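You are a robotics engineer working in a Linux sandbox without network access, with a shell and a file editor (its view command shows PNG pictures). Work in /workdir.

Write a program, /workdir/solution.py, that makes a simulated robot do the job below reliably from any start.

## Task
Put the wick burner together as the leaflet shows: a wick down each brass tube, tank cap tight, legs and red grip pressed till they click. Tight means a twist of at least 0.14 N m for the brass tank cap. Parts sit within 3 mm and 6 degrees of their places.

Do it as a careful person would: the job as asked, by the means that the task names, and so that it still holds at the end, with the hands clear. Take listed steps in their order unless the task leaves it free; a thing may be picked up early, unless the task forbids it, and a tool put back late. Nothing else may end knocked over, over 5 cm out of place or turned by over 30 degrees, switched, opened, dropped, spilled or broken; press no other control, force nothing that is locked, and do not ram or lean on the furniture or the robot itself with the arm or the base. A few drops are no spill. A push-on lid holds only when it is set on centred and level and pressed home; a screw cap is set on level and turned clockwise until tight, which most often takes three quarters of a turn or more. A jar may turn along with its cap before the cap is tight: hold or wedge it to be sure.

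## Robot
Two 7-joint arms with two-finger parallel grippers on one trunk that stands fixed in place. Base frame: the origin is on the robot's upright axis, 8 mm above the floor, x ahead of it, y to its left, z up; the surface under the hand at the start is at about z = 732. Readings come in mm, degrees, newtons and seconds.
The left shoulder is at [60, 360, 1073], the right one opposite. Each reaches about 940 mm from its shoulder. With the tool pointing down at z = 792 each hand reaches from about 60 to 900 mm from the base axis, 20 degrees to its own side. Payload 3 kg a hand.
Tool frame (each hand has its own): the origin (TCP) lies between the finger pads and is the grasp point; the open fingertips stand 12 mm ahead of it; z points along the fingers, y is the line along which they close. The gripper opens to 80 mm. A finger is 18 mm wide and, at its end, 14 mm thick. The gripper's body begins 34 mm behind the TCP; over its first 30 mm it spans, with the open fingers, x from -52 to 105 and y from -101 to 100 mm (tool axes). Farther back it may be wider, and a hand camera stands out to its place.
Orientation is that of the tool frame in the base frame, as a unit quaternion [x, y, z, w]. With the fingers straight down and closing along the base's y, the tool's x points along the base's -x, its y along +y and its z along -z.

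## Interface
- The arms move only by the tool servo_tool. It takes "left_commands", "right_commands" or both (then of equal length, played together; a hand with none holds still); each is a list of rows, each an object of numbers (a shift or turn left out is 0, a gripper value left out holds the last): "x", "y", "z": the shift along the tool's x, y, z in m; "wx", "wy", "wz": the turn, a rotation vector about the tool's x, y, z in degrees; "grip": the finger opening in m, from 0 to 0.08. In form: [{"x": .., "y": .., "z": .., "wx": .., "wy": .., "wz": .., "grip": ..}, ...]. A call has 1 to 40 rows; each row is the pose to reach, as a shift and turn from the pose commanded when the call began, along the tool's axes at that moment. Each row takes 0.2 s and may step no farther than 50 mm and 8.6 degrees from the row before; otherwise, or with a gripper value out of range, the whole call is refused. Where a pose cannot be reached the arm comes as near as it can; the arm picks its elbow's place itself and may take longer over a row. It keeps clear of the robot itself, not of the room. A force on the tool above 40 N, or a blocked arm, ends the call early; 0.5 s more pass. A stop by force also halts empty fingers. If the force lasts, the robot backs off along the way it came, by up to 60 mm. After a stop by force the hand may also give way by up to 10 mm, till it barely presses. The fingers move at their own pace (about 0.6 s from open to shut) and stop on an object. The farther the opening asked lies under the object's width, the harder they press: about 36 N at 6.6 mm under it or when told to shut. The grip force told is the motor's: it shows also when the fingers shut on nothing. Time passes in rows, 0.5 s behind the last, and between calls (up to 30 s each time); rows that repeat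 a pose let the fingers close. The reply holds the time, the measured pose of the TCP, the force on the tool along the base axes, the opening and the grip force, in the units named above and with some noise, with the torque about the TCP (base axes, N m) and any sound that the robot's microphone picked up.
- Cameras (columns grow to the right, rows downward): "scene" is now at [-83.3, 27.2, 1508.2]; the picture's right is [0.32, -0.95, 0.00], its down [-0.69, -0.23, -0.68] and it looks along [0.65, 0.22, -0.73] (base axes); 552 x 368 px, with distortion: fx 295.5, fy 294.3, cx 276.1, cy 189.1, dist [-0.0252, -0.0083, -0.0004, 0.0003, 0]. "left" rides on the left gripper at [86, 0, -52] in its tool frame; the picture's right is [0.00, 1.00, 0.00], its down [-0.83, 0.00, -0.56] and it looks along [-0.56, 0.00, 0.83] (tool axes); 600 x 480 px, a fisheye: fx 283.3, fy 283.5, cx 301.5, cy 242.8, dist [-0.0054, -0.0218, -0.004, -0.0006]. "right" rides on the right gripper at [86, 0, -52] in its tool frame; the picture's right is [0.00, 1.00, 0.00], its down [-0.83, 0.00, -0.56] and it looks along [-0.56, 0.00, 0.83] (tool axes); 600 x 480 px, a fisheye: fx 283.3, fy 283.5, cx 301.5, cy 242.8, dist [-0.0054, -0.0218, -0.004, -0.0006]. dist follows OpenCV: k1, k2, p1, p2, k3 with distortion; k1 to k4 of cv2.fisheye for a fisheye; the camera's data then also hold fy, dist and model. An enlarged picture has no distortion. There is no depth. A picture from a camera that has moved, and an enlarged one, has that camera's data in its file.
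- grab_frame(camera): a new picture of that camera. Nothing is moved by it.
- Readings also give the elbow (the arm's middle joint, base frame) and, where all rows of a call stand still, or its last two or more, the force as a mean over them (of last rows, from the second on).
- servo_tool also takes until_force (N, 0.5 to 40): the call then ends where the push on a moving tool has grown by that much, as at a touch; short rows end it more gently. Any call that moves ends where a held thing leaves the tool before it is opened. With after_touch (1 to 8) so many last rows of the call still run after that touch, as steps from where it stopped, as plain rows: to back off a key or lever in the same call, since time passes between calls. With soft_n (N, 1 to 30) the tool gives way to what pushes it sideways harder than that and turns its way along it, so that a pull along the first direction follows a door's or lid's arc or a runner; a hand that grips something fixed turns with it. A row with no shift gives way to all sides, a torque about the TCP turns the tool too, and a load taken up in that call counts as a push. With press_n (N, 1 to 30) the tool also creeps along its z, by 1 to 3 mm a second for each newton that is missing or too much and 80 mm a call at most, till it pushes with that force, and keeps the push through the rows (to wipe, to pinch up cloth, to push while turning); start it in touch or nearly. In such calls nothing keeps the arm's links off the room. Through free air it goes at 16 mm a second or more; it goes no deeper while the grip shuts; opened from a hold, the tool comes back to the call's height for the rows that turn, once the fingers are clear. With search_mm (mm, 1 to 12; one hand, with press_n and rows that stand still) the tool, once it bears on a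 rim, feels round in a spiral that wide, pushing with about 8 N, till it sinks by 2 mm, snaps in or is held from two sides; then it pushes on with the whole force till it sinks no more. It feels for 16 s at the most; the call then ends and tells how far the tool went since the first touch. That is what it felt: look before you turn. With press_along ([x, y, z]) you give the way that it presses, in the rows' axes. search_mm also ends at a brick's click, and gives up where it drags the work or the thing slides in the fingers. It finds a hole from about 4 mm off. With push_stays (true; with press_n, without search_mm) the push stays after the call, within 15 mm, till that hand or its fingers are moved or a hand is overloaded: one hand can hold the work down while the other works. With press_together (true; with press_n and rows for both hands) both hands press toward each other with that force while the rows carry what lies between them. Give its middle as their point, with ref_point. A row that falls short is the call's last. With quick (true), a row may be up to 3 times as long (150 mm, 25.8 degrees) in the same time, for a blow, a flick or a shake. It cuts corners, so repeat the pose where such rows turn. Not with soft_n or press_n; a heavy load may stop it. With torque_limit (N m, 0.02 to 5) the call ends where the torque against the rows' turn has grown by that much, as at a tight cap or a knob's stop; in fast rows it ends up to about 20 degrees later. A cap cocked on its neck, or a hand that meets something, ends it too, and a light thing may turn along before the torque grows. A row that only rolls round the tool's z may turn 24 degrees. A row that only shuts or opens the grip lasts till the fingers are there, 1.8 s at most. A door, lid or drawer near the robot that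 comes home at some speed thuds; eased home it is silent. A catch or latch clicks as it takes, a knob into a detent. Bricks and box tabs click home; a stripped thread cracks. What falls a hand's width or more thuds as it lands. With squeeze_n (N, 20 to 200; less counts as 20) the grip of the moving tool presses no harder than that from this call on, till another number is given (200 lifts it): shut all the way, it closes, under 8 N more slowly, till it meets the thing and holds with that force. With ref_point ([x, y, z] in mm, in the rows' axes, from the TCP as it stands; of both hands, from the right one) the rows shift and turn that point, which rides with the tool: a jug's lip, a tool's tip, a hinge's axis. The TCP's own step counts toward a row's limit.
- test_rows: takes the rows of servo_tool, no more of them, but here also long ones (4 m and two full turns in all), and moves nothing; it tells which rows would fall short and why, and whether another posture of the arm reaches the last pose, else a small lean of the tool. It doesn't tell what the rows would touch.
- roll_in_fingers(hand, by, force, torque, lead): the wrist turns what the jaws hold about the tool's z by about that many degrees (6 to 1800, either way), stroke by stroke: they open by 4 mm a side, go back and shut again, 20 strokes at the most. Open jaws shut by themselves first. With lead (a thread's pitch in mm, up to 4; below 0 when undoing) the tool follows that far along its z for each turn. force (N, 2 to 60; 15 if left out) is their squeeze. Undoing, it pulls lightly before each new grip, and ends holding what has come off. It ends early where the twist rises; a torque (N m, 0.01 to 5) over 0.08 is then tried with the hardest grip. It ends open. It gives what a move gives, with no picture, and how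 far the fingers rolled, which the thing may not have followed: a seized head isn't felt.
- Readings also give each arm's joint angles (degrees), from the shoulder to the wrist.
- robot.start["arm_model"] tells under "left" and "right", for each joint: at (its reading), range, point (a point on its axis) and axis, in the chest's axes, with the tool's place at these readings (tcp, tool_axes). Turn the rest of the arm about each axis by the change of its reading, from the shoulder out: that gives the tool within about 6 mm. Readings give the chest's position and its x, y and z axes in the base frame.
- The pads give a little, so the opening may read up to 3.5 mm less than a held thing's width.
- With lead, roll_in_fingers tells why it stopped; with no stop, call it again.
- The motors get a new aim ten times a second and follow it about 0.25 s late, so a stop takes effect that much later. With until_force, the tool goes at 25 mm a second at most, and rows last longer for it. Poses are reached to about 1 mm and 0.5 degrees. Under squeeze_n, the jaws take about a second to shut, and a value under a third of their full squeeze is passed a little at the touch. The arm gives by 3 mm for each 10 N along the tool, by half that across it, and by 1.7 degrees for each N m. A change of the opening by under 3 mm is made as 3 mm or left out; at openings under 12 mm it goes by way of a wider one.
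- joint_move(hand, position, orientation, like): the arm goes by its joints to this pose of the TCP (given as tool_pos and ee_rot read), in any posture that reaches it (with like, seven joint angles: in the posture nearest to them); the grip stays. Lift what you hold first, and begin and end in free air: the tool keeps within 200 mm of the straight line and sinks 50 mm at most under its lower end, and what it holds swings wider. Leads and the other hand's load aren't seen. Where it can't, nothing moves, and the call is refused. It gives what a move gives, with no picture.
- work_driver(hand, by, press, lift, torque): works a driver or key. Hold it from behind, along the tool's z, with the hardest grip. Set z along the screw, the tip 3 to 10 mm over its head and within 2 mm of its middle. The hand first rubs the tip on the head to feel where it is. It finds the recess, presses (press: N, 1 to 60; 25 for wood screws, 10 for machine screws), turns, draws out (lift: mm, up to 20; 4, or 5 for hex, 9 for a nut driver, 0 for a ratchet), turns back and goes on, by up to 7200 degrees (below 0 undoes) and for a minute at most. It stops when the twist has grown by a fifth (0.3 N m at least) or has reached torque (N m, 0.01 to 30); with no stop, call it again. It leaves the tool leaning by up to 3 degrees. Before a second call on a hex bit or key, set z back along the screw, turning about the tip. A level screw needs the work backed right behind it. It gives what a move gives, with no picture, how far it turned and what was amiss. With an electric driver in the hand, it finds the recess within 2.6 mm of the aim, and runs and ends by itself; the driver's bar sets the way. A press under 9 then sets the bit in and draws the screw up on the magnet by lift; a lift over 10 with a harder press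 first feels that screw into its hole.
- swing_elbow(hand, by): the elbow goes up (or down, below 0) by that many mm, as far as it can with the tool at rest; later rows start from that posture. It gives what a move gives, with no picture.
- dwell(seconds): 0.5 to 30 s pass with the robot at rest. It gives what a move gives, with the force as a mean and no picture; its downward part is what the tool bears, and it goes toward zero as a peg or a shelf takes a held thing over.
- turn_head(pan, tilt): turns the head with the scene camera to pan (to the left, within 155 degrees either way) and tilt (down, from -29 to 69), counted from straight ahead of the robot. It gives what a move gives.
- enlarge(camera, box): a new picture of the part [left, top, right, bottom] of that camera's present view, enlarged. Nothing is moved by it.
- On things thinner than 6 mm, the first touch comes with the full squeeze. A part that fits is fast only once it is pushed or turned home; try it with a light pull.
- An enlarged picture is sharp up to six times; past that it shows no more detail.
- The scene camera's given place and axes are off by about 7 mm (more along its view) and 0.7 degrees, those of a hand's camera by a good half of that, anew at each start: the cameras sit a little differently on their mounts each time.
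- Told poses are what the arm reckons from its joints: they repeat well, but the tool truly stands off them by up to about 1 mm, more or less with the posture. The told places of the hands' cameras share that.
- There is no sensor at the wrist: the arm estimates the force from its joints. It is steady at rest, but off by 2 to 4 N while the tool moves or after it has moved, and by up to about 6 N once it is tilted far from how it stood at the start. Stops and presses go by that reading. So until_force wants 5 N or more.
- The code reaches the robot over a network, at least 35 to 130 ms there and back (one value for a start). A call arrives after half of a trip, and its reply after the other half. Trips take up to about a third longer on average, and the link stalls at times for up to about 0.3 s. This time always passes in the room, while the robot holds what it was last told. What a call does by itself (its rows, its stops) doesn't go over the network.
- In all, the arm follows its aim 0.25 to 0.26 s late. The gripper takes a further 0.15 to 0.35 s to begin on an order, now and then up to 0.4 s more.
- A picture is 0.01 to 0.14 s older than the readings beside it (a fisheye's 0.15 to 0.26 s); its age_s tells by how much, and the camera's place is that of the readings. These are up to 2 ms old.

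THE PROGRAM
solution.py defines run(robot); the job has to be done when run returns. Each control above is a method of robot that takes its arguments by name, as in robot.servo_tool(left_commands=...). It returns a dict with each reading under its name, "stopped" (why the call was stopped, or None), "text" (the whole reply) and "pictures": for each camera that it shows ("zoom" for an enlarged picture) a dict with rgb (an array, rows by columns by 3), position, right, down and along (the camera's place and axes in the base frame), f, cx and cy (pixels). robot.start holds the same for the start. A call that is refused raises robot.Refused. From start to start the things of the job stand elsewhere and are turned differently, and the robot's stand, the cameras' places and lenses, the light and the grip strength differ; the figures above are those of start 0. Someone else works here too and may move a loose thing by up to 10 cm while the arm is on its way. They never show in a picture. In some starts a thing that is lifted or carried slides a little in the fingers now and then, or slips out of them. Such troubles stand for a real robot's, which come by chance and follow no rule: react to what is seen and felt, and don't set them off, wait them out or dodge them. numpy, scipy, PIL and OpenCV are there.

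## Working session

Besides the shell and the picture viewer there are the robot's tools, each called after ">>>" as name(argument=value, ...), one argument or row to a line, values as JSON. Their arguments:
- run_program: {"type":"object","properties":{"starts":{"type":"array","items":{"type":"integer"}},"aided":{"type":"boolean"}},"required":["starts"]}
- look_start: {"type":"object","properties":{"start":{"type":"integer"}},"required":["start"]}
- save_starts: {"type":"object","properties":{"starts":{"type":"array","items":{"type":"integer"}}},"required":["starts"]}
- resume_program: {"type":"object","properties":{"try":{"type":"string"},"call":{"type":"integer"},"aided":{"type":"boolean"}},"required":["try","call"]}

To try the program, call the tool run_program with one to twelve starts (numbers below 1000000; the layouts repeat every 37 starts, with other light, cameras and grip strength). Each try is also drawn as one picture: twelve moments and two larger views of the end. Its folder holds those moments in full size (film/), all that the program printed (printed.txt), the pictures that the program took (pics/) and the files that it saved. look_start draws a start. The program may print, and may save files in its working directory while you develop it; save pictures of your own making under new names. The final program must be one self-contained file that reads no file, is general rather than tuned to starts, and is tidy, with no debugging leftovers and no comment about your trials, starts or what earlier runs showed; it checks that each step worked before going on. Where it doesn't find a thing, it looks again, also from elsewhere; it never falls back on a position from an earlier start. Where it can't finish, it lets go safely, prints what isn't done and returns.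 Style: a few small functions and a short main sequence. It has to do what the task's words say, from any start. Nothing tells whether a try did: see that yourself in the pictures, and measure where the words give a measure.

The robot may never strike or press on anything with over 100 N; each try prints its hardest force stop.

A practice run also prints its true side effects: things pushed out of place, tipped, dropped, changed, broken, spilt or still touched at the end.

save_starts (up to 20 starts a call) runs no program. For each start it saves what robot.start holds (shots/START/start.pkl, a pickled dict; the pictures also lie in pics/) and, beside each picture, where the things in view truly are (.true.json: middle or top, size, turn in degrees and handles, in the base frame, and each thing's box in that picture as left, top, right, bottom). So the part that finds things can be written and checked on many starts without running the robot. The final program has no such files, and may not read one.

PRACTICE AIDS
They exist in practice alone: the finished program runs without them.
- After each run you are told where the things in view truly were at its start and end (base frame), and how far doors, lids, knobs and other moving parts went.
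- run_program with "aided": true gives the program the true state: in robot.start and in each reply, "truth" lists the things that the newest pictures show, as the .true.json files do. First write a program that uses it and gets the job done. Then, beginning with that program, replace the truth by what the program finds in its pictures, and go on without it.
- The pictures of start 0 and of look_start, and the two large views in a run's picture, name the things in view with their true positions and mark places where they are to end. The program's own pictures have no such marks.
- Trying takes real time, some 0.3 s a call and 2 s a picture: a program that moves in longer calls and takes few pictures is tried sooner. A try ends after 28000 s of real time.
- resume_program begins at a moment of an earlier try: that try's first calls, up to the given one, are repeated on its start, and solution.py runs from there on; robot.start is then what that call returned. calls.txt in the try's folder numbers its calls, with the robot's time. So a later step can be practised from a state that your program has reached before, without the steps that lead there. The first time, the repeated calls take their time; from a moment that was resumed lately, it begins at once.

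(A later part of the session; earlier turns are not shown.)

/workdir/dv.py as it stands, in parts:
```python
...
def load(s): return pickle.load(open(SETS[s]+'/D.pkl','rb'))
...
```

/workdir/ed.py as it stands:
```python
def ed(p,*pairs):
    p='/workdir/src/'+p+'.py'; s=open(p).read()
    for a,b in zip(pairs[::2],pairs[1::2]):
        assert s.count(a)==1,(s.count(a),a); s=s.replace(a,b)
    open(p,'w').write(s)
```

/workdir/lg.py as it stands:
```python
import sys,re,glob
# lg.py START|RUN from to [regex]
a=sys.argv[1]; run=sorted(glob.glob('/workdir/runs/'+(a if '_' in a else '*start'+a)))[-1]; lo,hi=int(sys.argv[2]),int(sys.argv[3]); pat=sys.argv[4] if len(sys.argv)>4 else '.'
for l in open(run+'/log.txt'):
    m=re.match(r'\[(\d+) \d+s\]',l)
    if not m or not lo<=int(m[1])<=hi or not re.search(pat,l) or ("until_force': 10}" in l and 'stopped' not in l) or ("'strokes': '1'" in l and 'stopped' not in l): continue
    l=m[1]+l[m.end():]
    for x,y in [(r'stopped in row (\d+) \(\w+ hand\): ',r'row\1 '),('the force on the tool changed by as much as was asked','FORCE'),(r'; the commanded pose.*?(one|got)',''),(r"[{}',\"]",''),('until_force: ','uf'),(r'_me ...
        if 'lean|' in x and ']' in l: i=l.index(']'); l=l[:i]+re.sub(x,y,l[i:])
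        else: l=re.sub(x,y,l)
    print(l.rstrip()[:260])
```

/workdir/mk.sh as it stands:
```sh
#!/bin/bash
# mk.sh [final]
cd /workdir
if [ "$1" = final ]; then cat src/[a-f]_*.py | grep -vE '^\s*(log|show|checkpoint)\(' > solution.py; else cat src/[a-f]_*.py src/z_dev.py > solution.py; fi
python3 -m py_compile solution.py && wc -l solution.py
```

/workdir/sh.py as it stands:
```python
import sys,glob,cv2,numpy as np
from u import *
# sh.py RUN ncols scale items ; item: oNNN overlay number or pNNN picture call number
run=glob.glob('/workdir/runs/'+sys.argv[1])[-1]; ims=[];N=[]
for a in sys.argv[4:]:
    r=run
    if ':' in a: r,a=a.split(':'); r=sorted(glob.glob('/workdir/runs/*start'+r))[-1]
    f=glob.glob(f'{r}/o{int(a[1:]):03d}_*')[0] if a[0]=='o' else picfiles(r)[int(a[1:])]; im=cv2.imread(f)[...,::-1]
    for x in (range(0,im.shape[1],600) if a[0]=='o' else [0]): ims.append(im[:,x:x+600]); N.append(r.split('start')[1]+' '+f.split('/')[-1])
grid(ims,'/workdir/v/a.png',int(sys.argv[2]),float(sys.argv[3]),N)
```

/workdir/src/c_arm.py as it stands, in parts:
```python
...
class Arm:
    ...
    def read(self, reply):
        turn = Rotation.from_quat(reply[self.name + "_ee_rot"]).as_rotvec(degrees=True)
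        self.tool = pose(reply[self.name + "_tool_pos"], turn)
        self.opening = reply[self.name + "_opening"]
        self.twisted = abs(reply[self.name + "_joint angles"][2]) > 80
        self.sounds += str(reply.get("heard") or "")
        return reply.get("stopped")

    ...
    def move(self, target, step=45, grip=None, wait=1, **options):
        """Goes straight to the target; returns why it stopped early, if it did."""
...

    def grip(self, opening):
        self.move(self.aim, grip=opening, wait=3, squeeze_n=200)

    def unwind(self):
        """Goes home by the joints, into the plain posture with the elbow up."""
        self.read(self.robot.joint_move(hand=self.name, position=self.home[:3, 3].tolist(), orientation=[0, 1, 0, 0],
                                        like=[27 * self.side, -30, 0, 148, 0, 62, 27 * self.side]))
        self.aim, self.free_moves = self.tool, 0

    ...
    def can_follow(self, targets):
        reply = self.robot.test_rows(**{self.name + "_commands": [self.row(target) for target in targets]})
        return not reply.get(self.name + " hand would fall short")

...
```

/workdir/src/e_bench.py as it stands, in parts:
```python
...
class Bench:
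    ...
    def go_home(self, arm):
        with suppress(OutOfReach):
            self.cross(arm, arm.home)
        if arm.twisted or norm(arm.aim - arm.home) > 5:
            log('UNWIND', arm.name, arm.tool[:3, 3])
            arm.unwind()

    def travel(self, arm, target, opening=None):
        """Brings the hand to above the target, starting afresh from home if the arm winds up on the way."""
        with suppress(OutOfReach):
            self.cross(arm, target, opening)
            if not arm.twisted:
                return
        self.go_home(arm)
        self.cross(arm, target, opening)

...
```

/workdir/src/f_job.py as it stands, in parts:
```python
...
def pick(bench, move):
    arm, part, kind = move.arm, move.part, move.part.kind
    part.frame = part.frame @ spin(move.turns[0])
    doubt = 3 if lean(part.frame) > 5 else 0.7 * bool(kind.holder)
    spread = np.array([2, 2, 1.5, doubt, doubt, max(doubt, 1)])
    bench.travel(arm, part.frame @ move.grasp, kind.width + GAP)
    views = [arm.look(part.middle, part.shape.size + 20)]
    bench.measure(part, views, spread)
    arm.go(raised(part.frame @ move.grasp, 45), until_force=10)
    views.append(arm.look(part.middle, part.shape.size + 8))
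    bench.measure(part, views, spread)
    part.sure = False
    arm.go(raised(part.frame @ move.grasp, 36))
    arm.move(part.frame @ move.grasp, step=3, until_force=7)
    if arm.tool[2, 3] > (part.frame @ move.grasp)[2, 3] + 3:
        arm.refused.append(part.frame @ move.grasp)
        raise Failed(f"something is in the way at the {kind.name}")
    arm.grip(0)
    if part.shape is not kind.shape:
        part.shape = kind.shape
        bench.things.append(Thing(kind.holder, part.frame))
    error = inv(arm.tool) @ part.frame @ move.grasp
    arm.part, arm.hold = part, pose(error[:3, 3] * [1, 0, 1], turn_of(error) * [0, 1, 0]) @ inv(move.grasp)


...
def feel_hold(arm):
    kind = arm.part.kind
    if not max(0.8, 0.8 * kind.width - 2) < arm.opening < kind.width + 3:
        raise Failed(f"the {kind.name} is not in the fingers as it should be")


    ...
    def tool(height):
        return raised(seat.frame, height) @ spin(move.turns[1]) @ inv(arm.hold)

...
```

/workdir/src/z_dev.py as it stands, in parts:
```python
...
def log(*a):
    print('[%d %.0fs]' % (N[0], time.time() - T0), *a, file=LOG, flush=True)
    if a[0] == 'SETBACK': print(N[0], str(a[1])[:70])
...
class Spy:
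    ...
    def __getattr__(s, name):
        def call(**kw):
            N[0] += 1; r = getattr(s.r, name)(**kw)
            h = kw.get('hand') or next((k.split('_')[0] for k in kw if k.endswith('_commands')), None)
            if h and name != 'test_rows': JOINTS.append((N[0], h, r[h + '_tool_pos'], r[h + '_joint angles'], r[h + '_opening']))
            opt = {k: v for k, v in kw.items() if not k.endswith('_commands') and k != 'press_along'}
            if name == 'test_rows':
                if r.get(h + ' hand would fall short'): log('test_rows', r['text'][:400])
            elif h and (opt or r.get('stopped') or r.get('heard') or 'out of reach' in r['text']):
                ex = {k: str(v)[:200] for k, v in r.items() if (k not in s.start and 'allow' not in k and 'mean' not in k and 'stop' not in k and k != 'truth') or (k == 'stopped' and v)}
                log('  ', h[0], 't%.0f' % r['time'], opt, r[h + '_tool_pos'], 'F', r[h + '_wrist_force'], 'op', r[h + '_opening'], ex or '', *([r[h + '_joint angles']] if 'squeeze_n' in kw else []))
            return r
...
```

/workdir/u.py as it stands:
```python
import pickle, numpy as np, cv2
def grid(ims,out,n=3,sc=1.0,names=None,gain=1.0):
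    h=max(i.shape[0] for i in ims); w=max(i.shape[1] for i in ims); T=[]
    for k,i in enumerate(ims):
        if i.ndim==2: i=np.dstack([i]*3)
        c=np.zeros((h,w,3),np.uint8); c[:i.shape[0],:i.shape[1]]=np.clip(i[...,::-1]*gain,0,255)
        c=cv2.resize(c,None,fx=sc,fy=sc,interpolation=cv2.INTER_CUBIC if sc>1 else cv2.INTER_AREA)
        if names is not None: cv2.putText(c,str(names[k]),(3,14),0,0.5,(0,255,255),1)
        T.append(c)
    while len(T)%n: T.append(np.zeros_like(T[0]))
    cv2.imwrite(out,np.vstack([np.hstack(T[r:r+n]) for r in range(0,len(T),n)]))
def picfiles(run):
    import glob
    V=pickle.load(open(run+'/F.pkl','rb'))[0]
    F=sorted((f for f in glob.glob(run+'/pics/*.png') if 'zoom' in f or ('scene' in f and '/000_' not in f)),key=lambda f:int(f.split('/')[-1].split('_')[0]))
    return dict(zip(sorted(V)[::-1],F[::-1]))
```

```bash
cd /workdir; ls runs/018_start51/film; grep -n "stopped'" runs/018_start37/log.txt | cut -c1-420; python3 lg.py 37 0 999 'UNW|CONF|reach' | cut -c1-200; python3 lg.py 37 243 293 | cut -c1-170
```

```text
00_0s.png
01_79s.png
02_115s.png
03_167s.png
04_217s.png
05_302s.png
06_376s.png
07_520s.png
08_653s.png
09_903s.png
10_1056s.png
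11_1218s.png
157:[250 659s]    l t514 {'squeeze_n': 200} [448.8, 660.3, 791.1] F [-0.4, 0.3, 1.5] op 7.0 {'stopped': 'stopped in row 1 (left hand): the force on the tool passed its limit at 40 N (the readings are from after the stop); the commanded pose is now the measured one'} [-145.5, -58.0, 113.0, 131.2, 76.9, 53.4, -48.0]
164:[262 681s]    l t537 {'until_force': 7} [555.2, 273.4, 836.9] F [1.9, -1.3, 1.0] op 8.0 {'stopped': "stopped in row 13 (left hand): the force on the tool changed by as much as was asked; the commanded pose now lies on the row's line, as far along as the tool got"}
35 test_rows left hand would fall short: row 3 (row 3: joint 4 at its end (1 is at the shoulder); short by 17.0 mm and 0.0 degrees; another posture of the arm reaches the last pose)
65 CONFIRM wick [-1.24 -0.42 -0.9] 0.8 [0.8 0.8]
95 CONFIRM wick [-0.52 0.41 0.28] 1.2 [0.8 0.8]
123 CONFIRM wick [-0.9 -0.63 -0.63] 0.6 [0.7 0.8]
151 CONFIRM wick [-0.28 -0.34 -0.36] 0.3 [0.8 0.8]
179 CONFIRM wick [-0.88 -0.68 0.12] 0.5 [0.7 0.8]
209 CONFIRM wick [0.04 -0.45 -0.19] 1.0 [0.8 0.8]
239 CONFIRM wick [-0.69 -0.24 -0.57] 0.5 [0.8 0.7]
269 CONFIRM wick [-0.04 0.25 -1.08] 0.5 [0.1 0.1]
245 o061 r8 [0.83] [448.9 658.6 747.4] lean 0.3 d [1.7 1.2 0.0] rot [-0.2 -0.0 -0.1]
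247 o062 r8 [0.40 0.86] [448.9 659.9 746.9] lean 0.2 d [-0.0 1.3 -0.5] rot [0.0 0.0 -0.7]
249 l t513 uf7 [448.7 660.4 791.2] F [0.5 0.1 0.8] op 16.3
250 l t514 squeeze_n: 200 [448.8 660.3 791.1] F [-0.4 0.3 1.5] op 7.0 stopped: row1 the force on the tool passed its limit at 40 N (the readings are from after the stop) 
256 o063_hold r3 [0.47] [547.4 274.3 930.9] lean 10.7 d [-6.5 0.7 8.0] rot [1.5 10.3 0.2]
257 o064 r122 [0.68] [592.2 253.0 736.8] lean 0.0 d [0.2 -0.1 0.0] rot [0. 0. 0.2]
259 o065 r122 [0.60 0.73] [592.5 253.6 737.3] lean 0.0 d [0.3 0.6 0.5] rot [0. 0. -0.2]
260 o066_hold r3 [0.54] [554.1 271.8 831.6] lean 1.3 d [-0.3 -0.7 2.7] rot [-1.2 0.5 0.0]
262 l t537 uf7 [555.2 273.4 836.9] F [1.9 -1.3 1.0] op 8.0 stopped: row13 FORCE
262 height [0.02 -0.67 17.65]
269 o067 r122 [0.45 0.72] [592.0 253.4 736.6] lean 0.0 d [-0.4 -0.1 -0.7] rot [0. 0. 0.1]
269 o068_confirm r3 [0.15 0.18] [554.8 274.2 784.2] lean 0.5
269 CONFIRM wick [-0.04 0.25 -1.08] 0.5 [0.1 0.1]
269 SETBACK the wick is not in its place
273 o069_inspect r3 [0.12 0.13] [554.8 274.2 784.2] lean 0.5
288 survey wick 0.76 [418. 474. 758.] 100 1
292 o070_inspect r3 [0.52 0.60] [415.2 472.6 754.6] lean 89.8
292 survey wick 0.64 [477. 213. 750.] 32 0
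292 SETBACK no way to bring the wick to its place
292 SETBACK no way to bring the wick to its place
292 SETBACK no way to bring the wick to its place
292 SETBACK no way to bring the wick to its place
292 SETBACK no way to bring the wick to its place
293 END cpu 179
```

View /workdir/runs/018_start51/film.png

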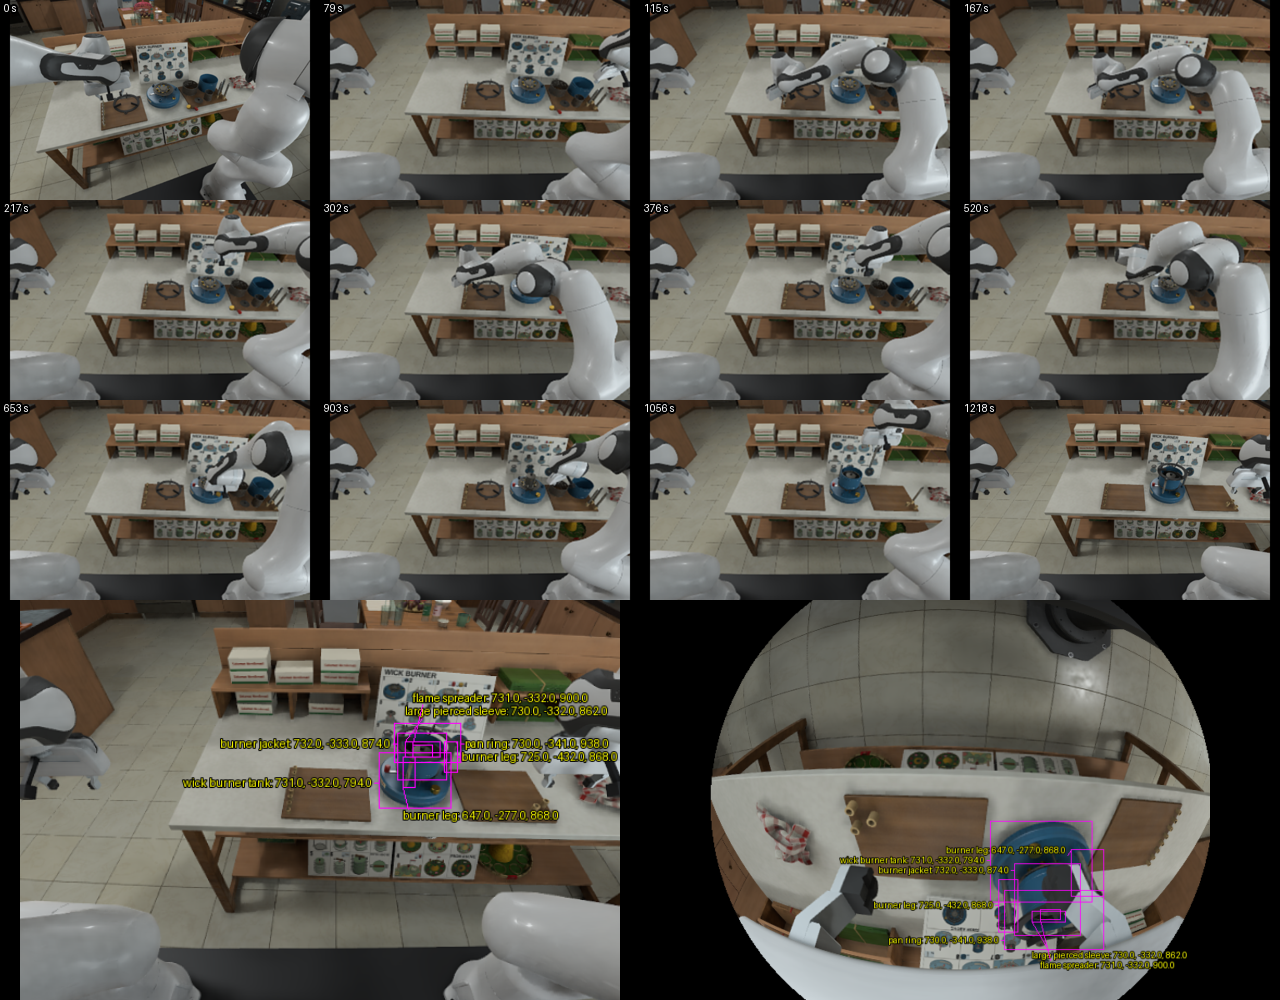

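```bash
cd /workdir && python3 -c "
import pickle,numpy as np
J=pickle.load(open('runs/018_start37/J.pkl','rb'))
for n,h,p,j,o in J:
    if 228<=n<=268: print(n,h[0],np.round(p).astype(int),np.round(j).astype(int),o)
for s in (37,46,51):
    J=pickle.load(open(f'runs/018_start{s}/J.pkl','rb')); print(s,[n for n,h,p,j,o in J if abs(j[2])>80][:60])
"; grep -c UNWIND runs/018_start*/log.txt; python3 sh.py 018_start37 4 0.6 o63 o66 o70
```

```text
228 l [552 242 873] [-87 -66  97 130  74  70 -43] 7.0
231 l [553 241 866] [-88 -66  98 130  75  69 -44] 7.0
232 l [553 242 840] [-89 -67 102 129  78  67 -44] 7.0
233 l [553 242 840] [-89 -67 102 129  78  67 -44] 16.0
234 l [552 242 936] [-84 -63  89 129  68  75 -41] 16.0
235 l [ 389  529 1073] [-93 -58  54 146  44  81 -66] 16.0
236 l [ 472  194 1016] [-55 -81  74 145  68  72  11] 79.7
238 l [ 503  321 1016] [ -72  -47   66  145   67   70 -104] 79.7
242 l [447 658 941] [-131  -53   89  134   60   66  -40] 16.3
243 l [ 390  530 1074] [-94 -59  55 145  45  82 -66] 16.3
244 l [447 656 935] [-131  -52   90  134   60   65  -40] 16.3
246 l [448 658 836] [-141  -55  106  133   72   56  -45] 16.3
248 l [448 660 827] [-142  -56  108  133   73   56  -46] 16.3
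249 l [449 660 791] [-146  -58  113  131   77   54  -48] 16.3
250 l [449 660 791] [-146  -58  113  131   77   53  -48] 7.0
251 l [449 660 817] [-143  -56  109  132   74   55  -47] 8.0
252 l [448 661 966] [-130  -51   86  132   57   68  -39] 8.0
253 l [555 273 967] [-85 -55  86 130  60  71 -42] 8.0
254 l [ 390  530 1073] [-89 -54  52 146  41  78 -62] 8.0
255 l [554 274 967] [-85 -54  86 130  59  71 -41] 8.0
258 l [555 273 866] [-88 -56 102 137  81  51 -52] 8.0
261 l [555 274 856] [-88 -56 103 137  82  50 -53] 8.0
262 l [555 273 837] [-90 -58 106 136  85  49 -54] 8.0
263 l [555 273 837] [-90 -58 106 136  85  49 -54] 16.2
264 l [555 274 938] [-80 -55  89 137  72  57 -47] 16.2
265 l [ 389  530 1073] [-88 -54  51 147  40  77 -62] 16.2
266 l [ 478  219 1014] [-58 -82  74 145  68  72  11] 80.1
268 l [ 501  350 1016] [ -75  -47   65  146   68   70 -104] 80.1
37 [47, 49, 52, 55, 56, 57, 58, 60, 62, 70, 72, 73, 74, 75, 77, 79, 82, 85, 86, 87, 88, 90, 92, 100, 102, 103, 104, 105, 107, 109, 112, 115, 116, 117, 118, 128, 130, 131, 132, 133, 135, 137, 140, 143, 144, 145, 146, 156, 158, 159, 160, 161, 163, 165, 168, 171, 172, 173, 174, 182]
46 [130, 131, 183, 184, 213, 215, 239, 240, 271, 272, 418, 419, 504, 506, 508, 510, 511, 512, 513, 514, 515, 517, 520, 523, 524, 525, 526, 527, 535, 537, 539, 541, 542, 543, 544, 545, 546, 548, 551, 554, 555, 556, 557]
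51 [129, 130, 207, 208, 235, 236, 385, 386, 490, 491, 544, 545]
runs/018_start37/log.txt:0
runs/018_start46/log.txt:5
runs/018_start51/log.txt:6
```

View /workdir/v/a.png

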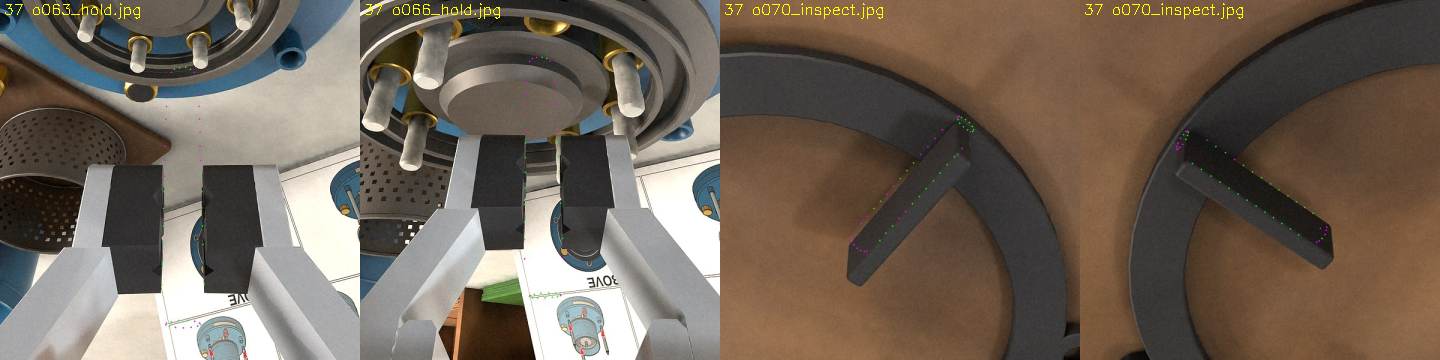

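```bash
cd /workdir && python3 -c "
import pickle,numpy as np
for s,rs in ((46,[(100,134),(492,506)]),(37,[(0,50)])):
  J=pickle.load(open(f'runs/018_start{s}/J.pkl','rb')); last={}
  for n,h,p,j,o in J:
    if any(a<=n<=b for a,b in rs) and (s==46 or h=='left') and np.abs(np.subtract(j,last.get(h,0))).max()>8: print(n,h[0],np.round(p).astype(int),np.round(j).astype(int)); last[h]=j
"
```

```text
101 r [ 746 -324  861] [-28  47  39  92 -34  55  19]
105 r [ 683 -392 1011] [-73  32  72 117 -22  42 -40]
107 r [ 676 -260 1010] [-27  15  41 115 -37  46  79]
111 r [670 110 931] [  3  57  52  75 -48  60  18]
113 r [671 110 832] [  6  64  46  74 -52  52  20]
119 r [671 111 959] [  4  54  52  74 -46  61  18]
120 r [ 723 -346  959] [-35  30  41 105 -34  49  61]
123 r [ 722 -348  866] [-30  38  35 105 -42  41  67]
130 r [ 658 -416 1011] [-84  37  81 121 -30  43 -35]
131 r [ 391 -530 1073] [-146   53  128  146  -40   77    7]
132 r [ 390 -530 1073] [-28 -32   1 149   1  62 -28]
133 r [ 660 -417 1010] [-11   8   3 121  24  41 -71]
493 r [ 652 -225  923] [-25  26  40 113 -22  49  55]
498 r [ 593 -320 1078] [-54 -12  52 129  34  53 -79]
500 r [ 557 -164 1077] [-63 -51  77 128  42  58  26]
504 r [ 642 -740  959] [-164  -62  106   86   60   79  -25]
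505 r [ 390 -530 1073] [-94 -60  55 146  45  82 -66]
506 r [ 642 -740  956] [-164  -61  106   86   60   78  -25]
1 l [ 390  530 1073] [-26 -32  -1 149  -1  62 -27]
9 l [ 591  275 1056] [-16   3  23 116   6  68  40]
11 l [ 587  258 1055] [-13   4  26 115  -9  69 -38]
13 l [ 367  452 1086] [-37 -39  14 150  15  76  31]
15 l [ 367  448 1085] [-18 -38   5 150  -4  74 -42]
17 l [ 390  531 1073] [-27 -32  -1 149   0  62 -27]
27 l [649  74 961] [ -1  25  31 106 -27  48  67]
29 l [676 136 962] [-29  34  54 106 -26  48 -33]
31 l [594   2 954] [  4  25  34 109 -29  47  69]
33 l [627  59 955] [-25  34  57 110 -29  47 -31]
38 l [306 551 938] [-74 -38  44 168  36  46 -26]
40 l [305 550 837] [-85  -9  56 171  28  16 -20]
43 l [305 551 791] [-84  10  33 167 -43   7  28]
45 l [306 551 816] [-106    0   69  171    4   10   -4]
46 l [305 552 967] [-78 -44  45 166  37  56 -29]
47 l [629 233 967] [-104  -31  111  116   36   57  -22]
48 l [ 391  530 1074] [-70 -40  38 148  26  68 -49]
49 l [630 232 967] [-106  -30  113  116   33   56  -20]
```

```bash
cd /workdir
python3 - <<'E'
from ed import ed
ed('c_arm','''        self.opening = reply[self.name + "_opening"]
        self.twisted = abs(reply[self.name + "_joint angles"][2]) > 80
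''','''        self.opening, self.squeeze = reply[self.name + "_opening"], reply[self.name + "_gripper_force"]
        self.twisted = abs(reply[self.name + "_joint angles"][2]) > 30
''',
'''    def grip(self, opening):
        self.move(self.aim, grip=opening, wait=3, squeeze_n=200)
''','''    def shut(self):
        """Closes the fingers gently, and then as hard as they can."""
        for squeeze in (20, 200):
            self.move(self.aim, grip=0, wait=3, squeeze_n=squeeze)
''')
ed('e_bench','''        if arm.twisted or norm(arm.aim - arm.home) > 5:
            log('UNWIND', arm.name, arm.tool[:3, 3])
            arm.unwind()
''','''        arm.unwind()
''','''            if not arm.twisted:
''','''            if not arm.twisted or arm.can_follow([target]):
''')
ed('f_job','arm.grip(0)','arm.shut()','if not max(0.8, 0.8 * kind.width - 2) < arm.opening < kind.width + 3:','if arm.squeeze < 8 or not max(0.8, 0.8 * kind.width - 2) < arm.opening < kind.width + 3:')
ed('z_dev',"'op', r[h + '_opening'],","'op', r[h + '_opening'], r[h + '_gripper_force'],")
E
./mk.sh; for s in 46 51; do python3 lg.py $s 0 999 'CONF|height|snap|twist' | grep -v wick | tail -n +9| cut -c1-130 | sed -E 's/ t[0-9]+ .*(heard|fingers rolled)/ \1/' | tr '\n' '|'; echo; done
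```

```text
1113 solution.py
266 height [0.82 0.26 1.87]|267 r heard: snap|277 CONFIRM red grip [1. -0.29 0.54] 0.0 [0.7 0.8]|296 height [0.31 0.5 7.46]|336 r t771 roll [759.3 -392.9 800.6] F [0.5 1.2 -1.1] op 45.5 stopped: the twist at the wrist rose to the torque asked for fingers|341 r t794 roll [760.0 -393.1 800.1] F [-0.8 1.7 -0.7] op 45.5 stopped: the twist at the wrist rose to the torque asked for finger|346 CONFIRM tank cap [0.58 -0.08 0.57] 0.6 [0.8 0.8]|365 height [0.59 -0.54 -0.47]|371 CONFIRM small sleeve [-0.16 -0.67 -0.69] 0.2 [0.7 0.7]|390 height [-0. 0.06 0.64]|396 CONFIRM flame spreader [1.19 0.26 -0.67] 0.8 [0.7 0.7]|415 height [0.66 0.39 0.05]|424 CONFIRM large sleeve [0.25 -0.22 0.12] 0.3 [0.7 0.7]|443 height [-0.58 -0.34 -1.08]|449 CONFIRM jacket [-0.59 0.03 -0.67] 0.3 [0.8 0.7]|468 height [0.27 0.37 1.69]|469 r heard: snap|475 CONFIRM leg [0.36 -0.01 0.84] 0.1 [0.6 0.6]|494 height [0.41 0.12 0.35]|495 r heard: snap|501 CONFIRM leg [0.68 0.17 -0.18] 0.2 [0.6 0.6]|524 height [0.3 0.1 0.46]|525 r heard: snap|532 CONFIRM leg [0.96 -1.06 -0.69] 0.2 [0.6 0.6]|555 height [-0. 0.14 -1.54]|562 CONFIRM pan ring [-0.14 -0.28 -1.73] 0.3 [0.6 0.6]|
260 height [0.56 -0.05 1.77]|261 r heard: snap|267 CONFIRM red grip [0.48 -0.71 1.49] 1.1 [0.5 0.8]|286 height [0.09 -0.03 6.96]|328 r t769 roll [640.7 -378.6 817.4] F [-0.7 1.2 1.6] op 45.6 stopped: the twist at the wrist rose to the torque asked for fingers|333 r t792 roll [639.7 -378.7 817.4] F [0.2 0.7 0.5] op 46.5 stopped: the twist at the wrist rose to the torque asked for fingers |338 CONFIRM tank cap [0.27 -0.12 1.86] 0.5 [0.8 0.8]|357 height [1.92 -0.06 -1.1]|363 CONFIRM small sleeve [-1.03 0.19 0.55] 0.1 [0.6 0.7]|382 height [0.05 0.43 -0.68]|391 CONFIRM flame spreader [-0.33 1.12 0.35] 0.1 [0.7 0.7]|410 height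 [0.34 0.24 -1.54]|416 CONFIRM large sleeve [-0.86 0.08 0.26] 0.5 [0.8 0.8]|435 height [1.08 -0.64 -0.63]|441 CONFIRM jacket [0.6 -0.61 0.64] 0.2 [0.7 0.8]|460 height [0.35 0.04 1.71]|461 r heard: snap|467 CONFIRM leg [1.81 1.45 1.07] 0.1 [0.6 0.6]|486 height [0.39 0.29 0.06]|487 r heard: snap|496 CONFIRM leg [-0.2 0.22 0.88] 0.7 [0.4 0.6]|515 height [0.8 -0.28 0.14]|516 r heard: snap|522 CONFIRM leg [-0.14 0.66 -1.49] 0.1 [0.7 0.7]|541 height [0.27 0.46 -2.21]|550 CONFIRM pan ring [-0.1 -0.45 -0.62] 0.3 [0.6 0.5]|
```

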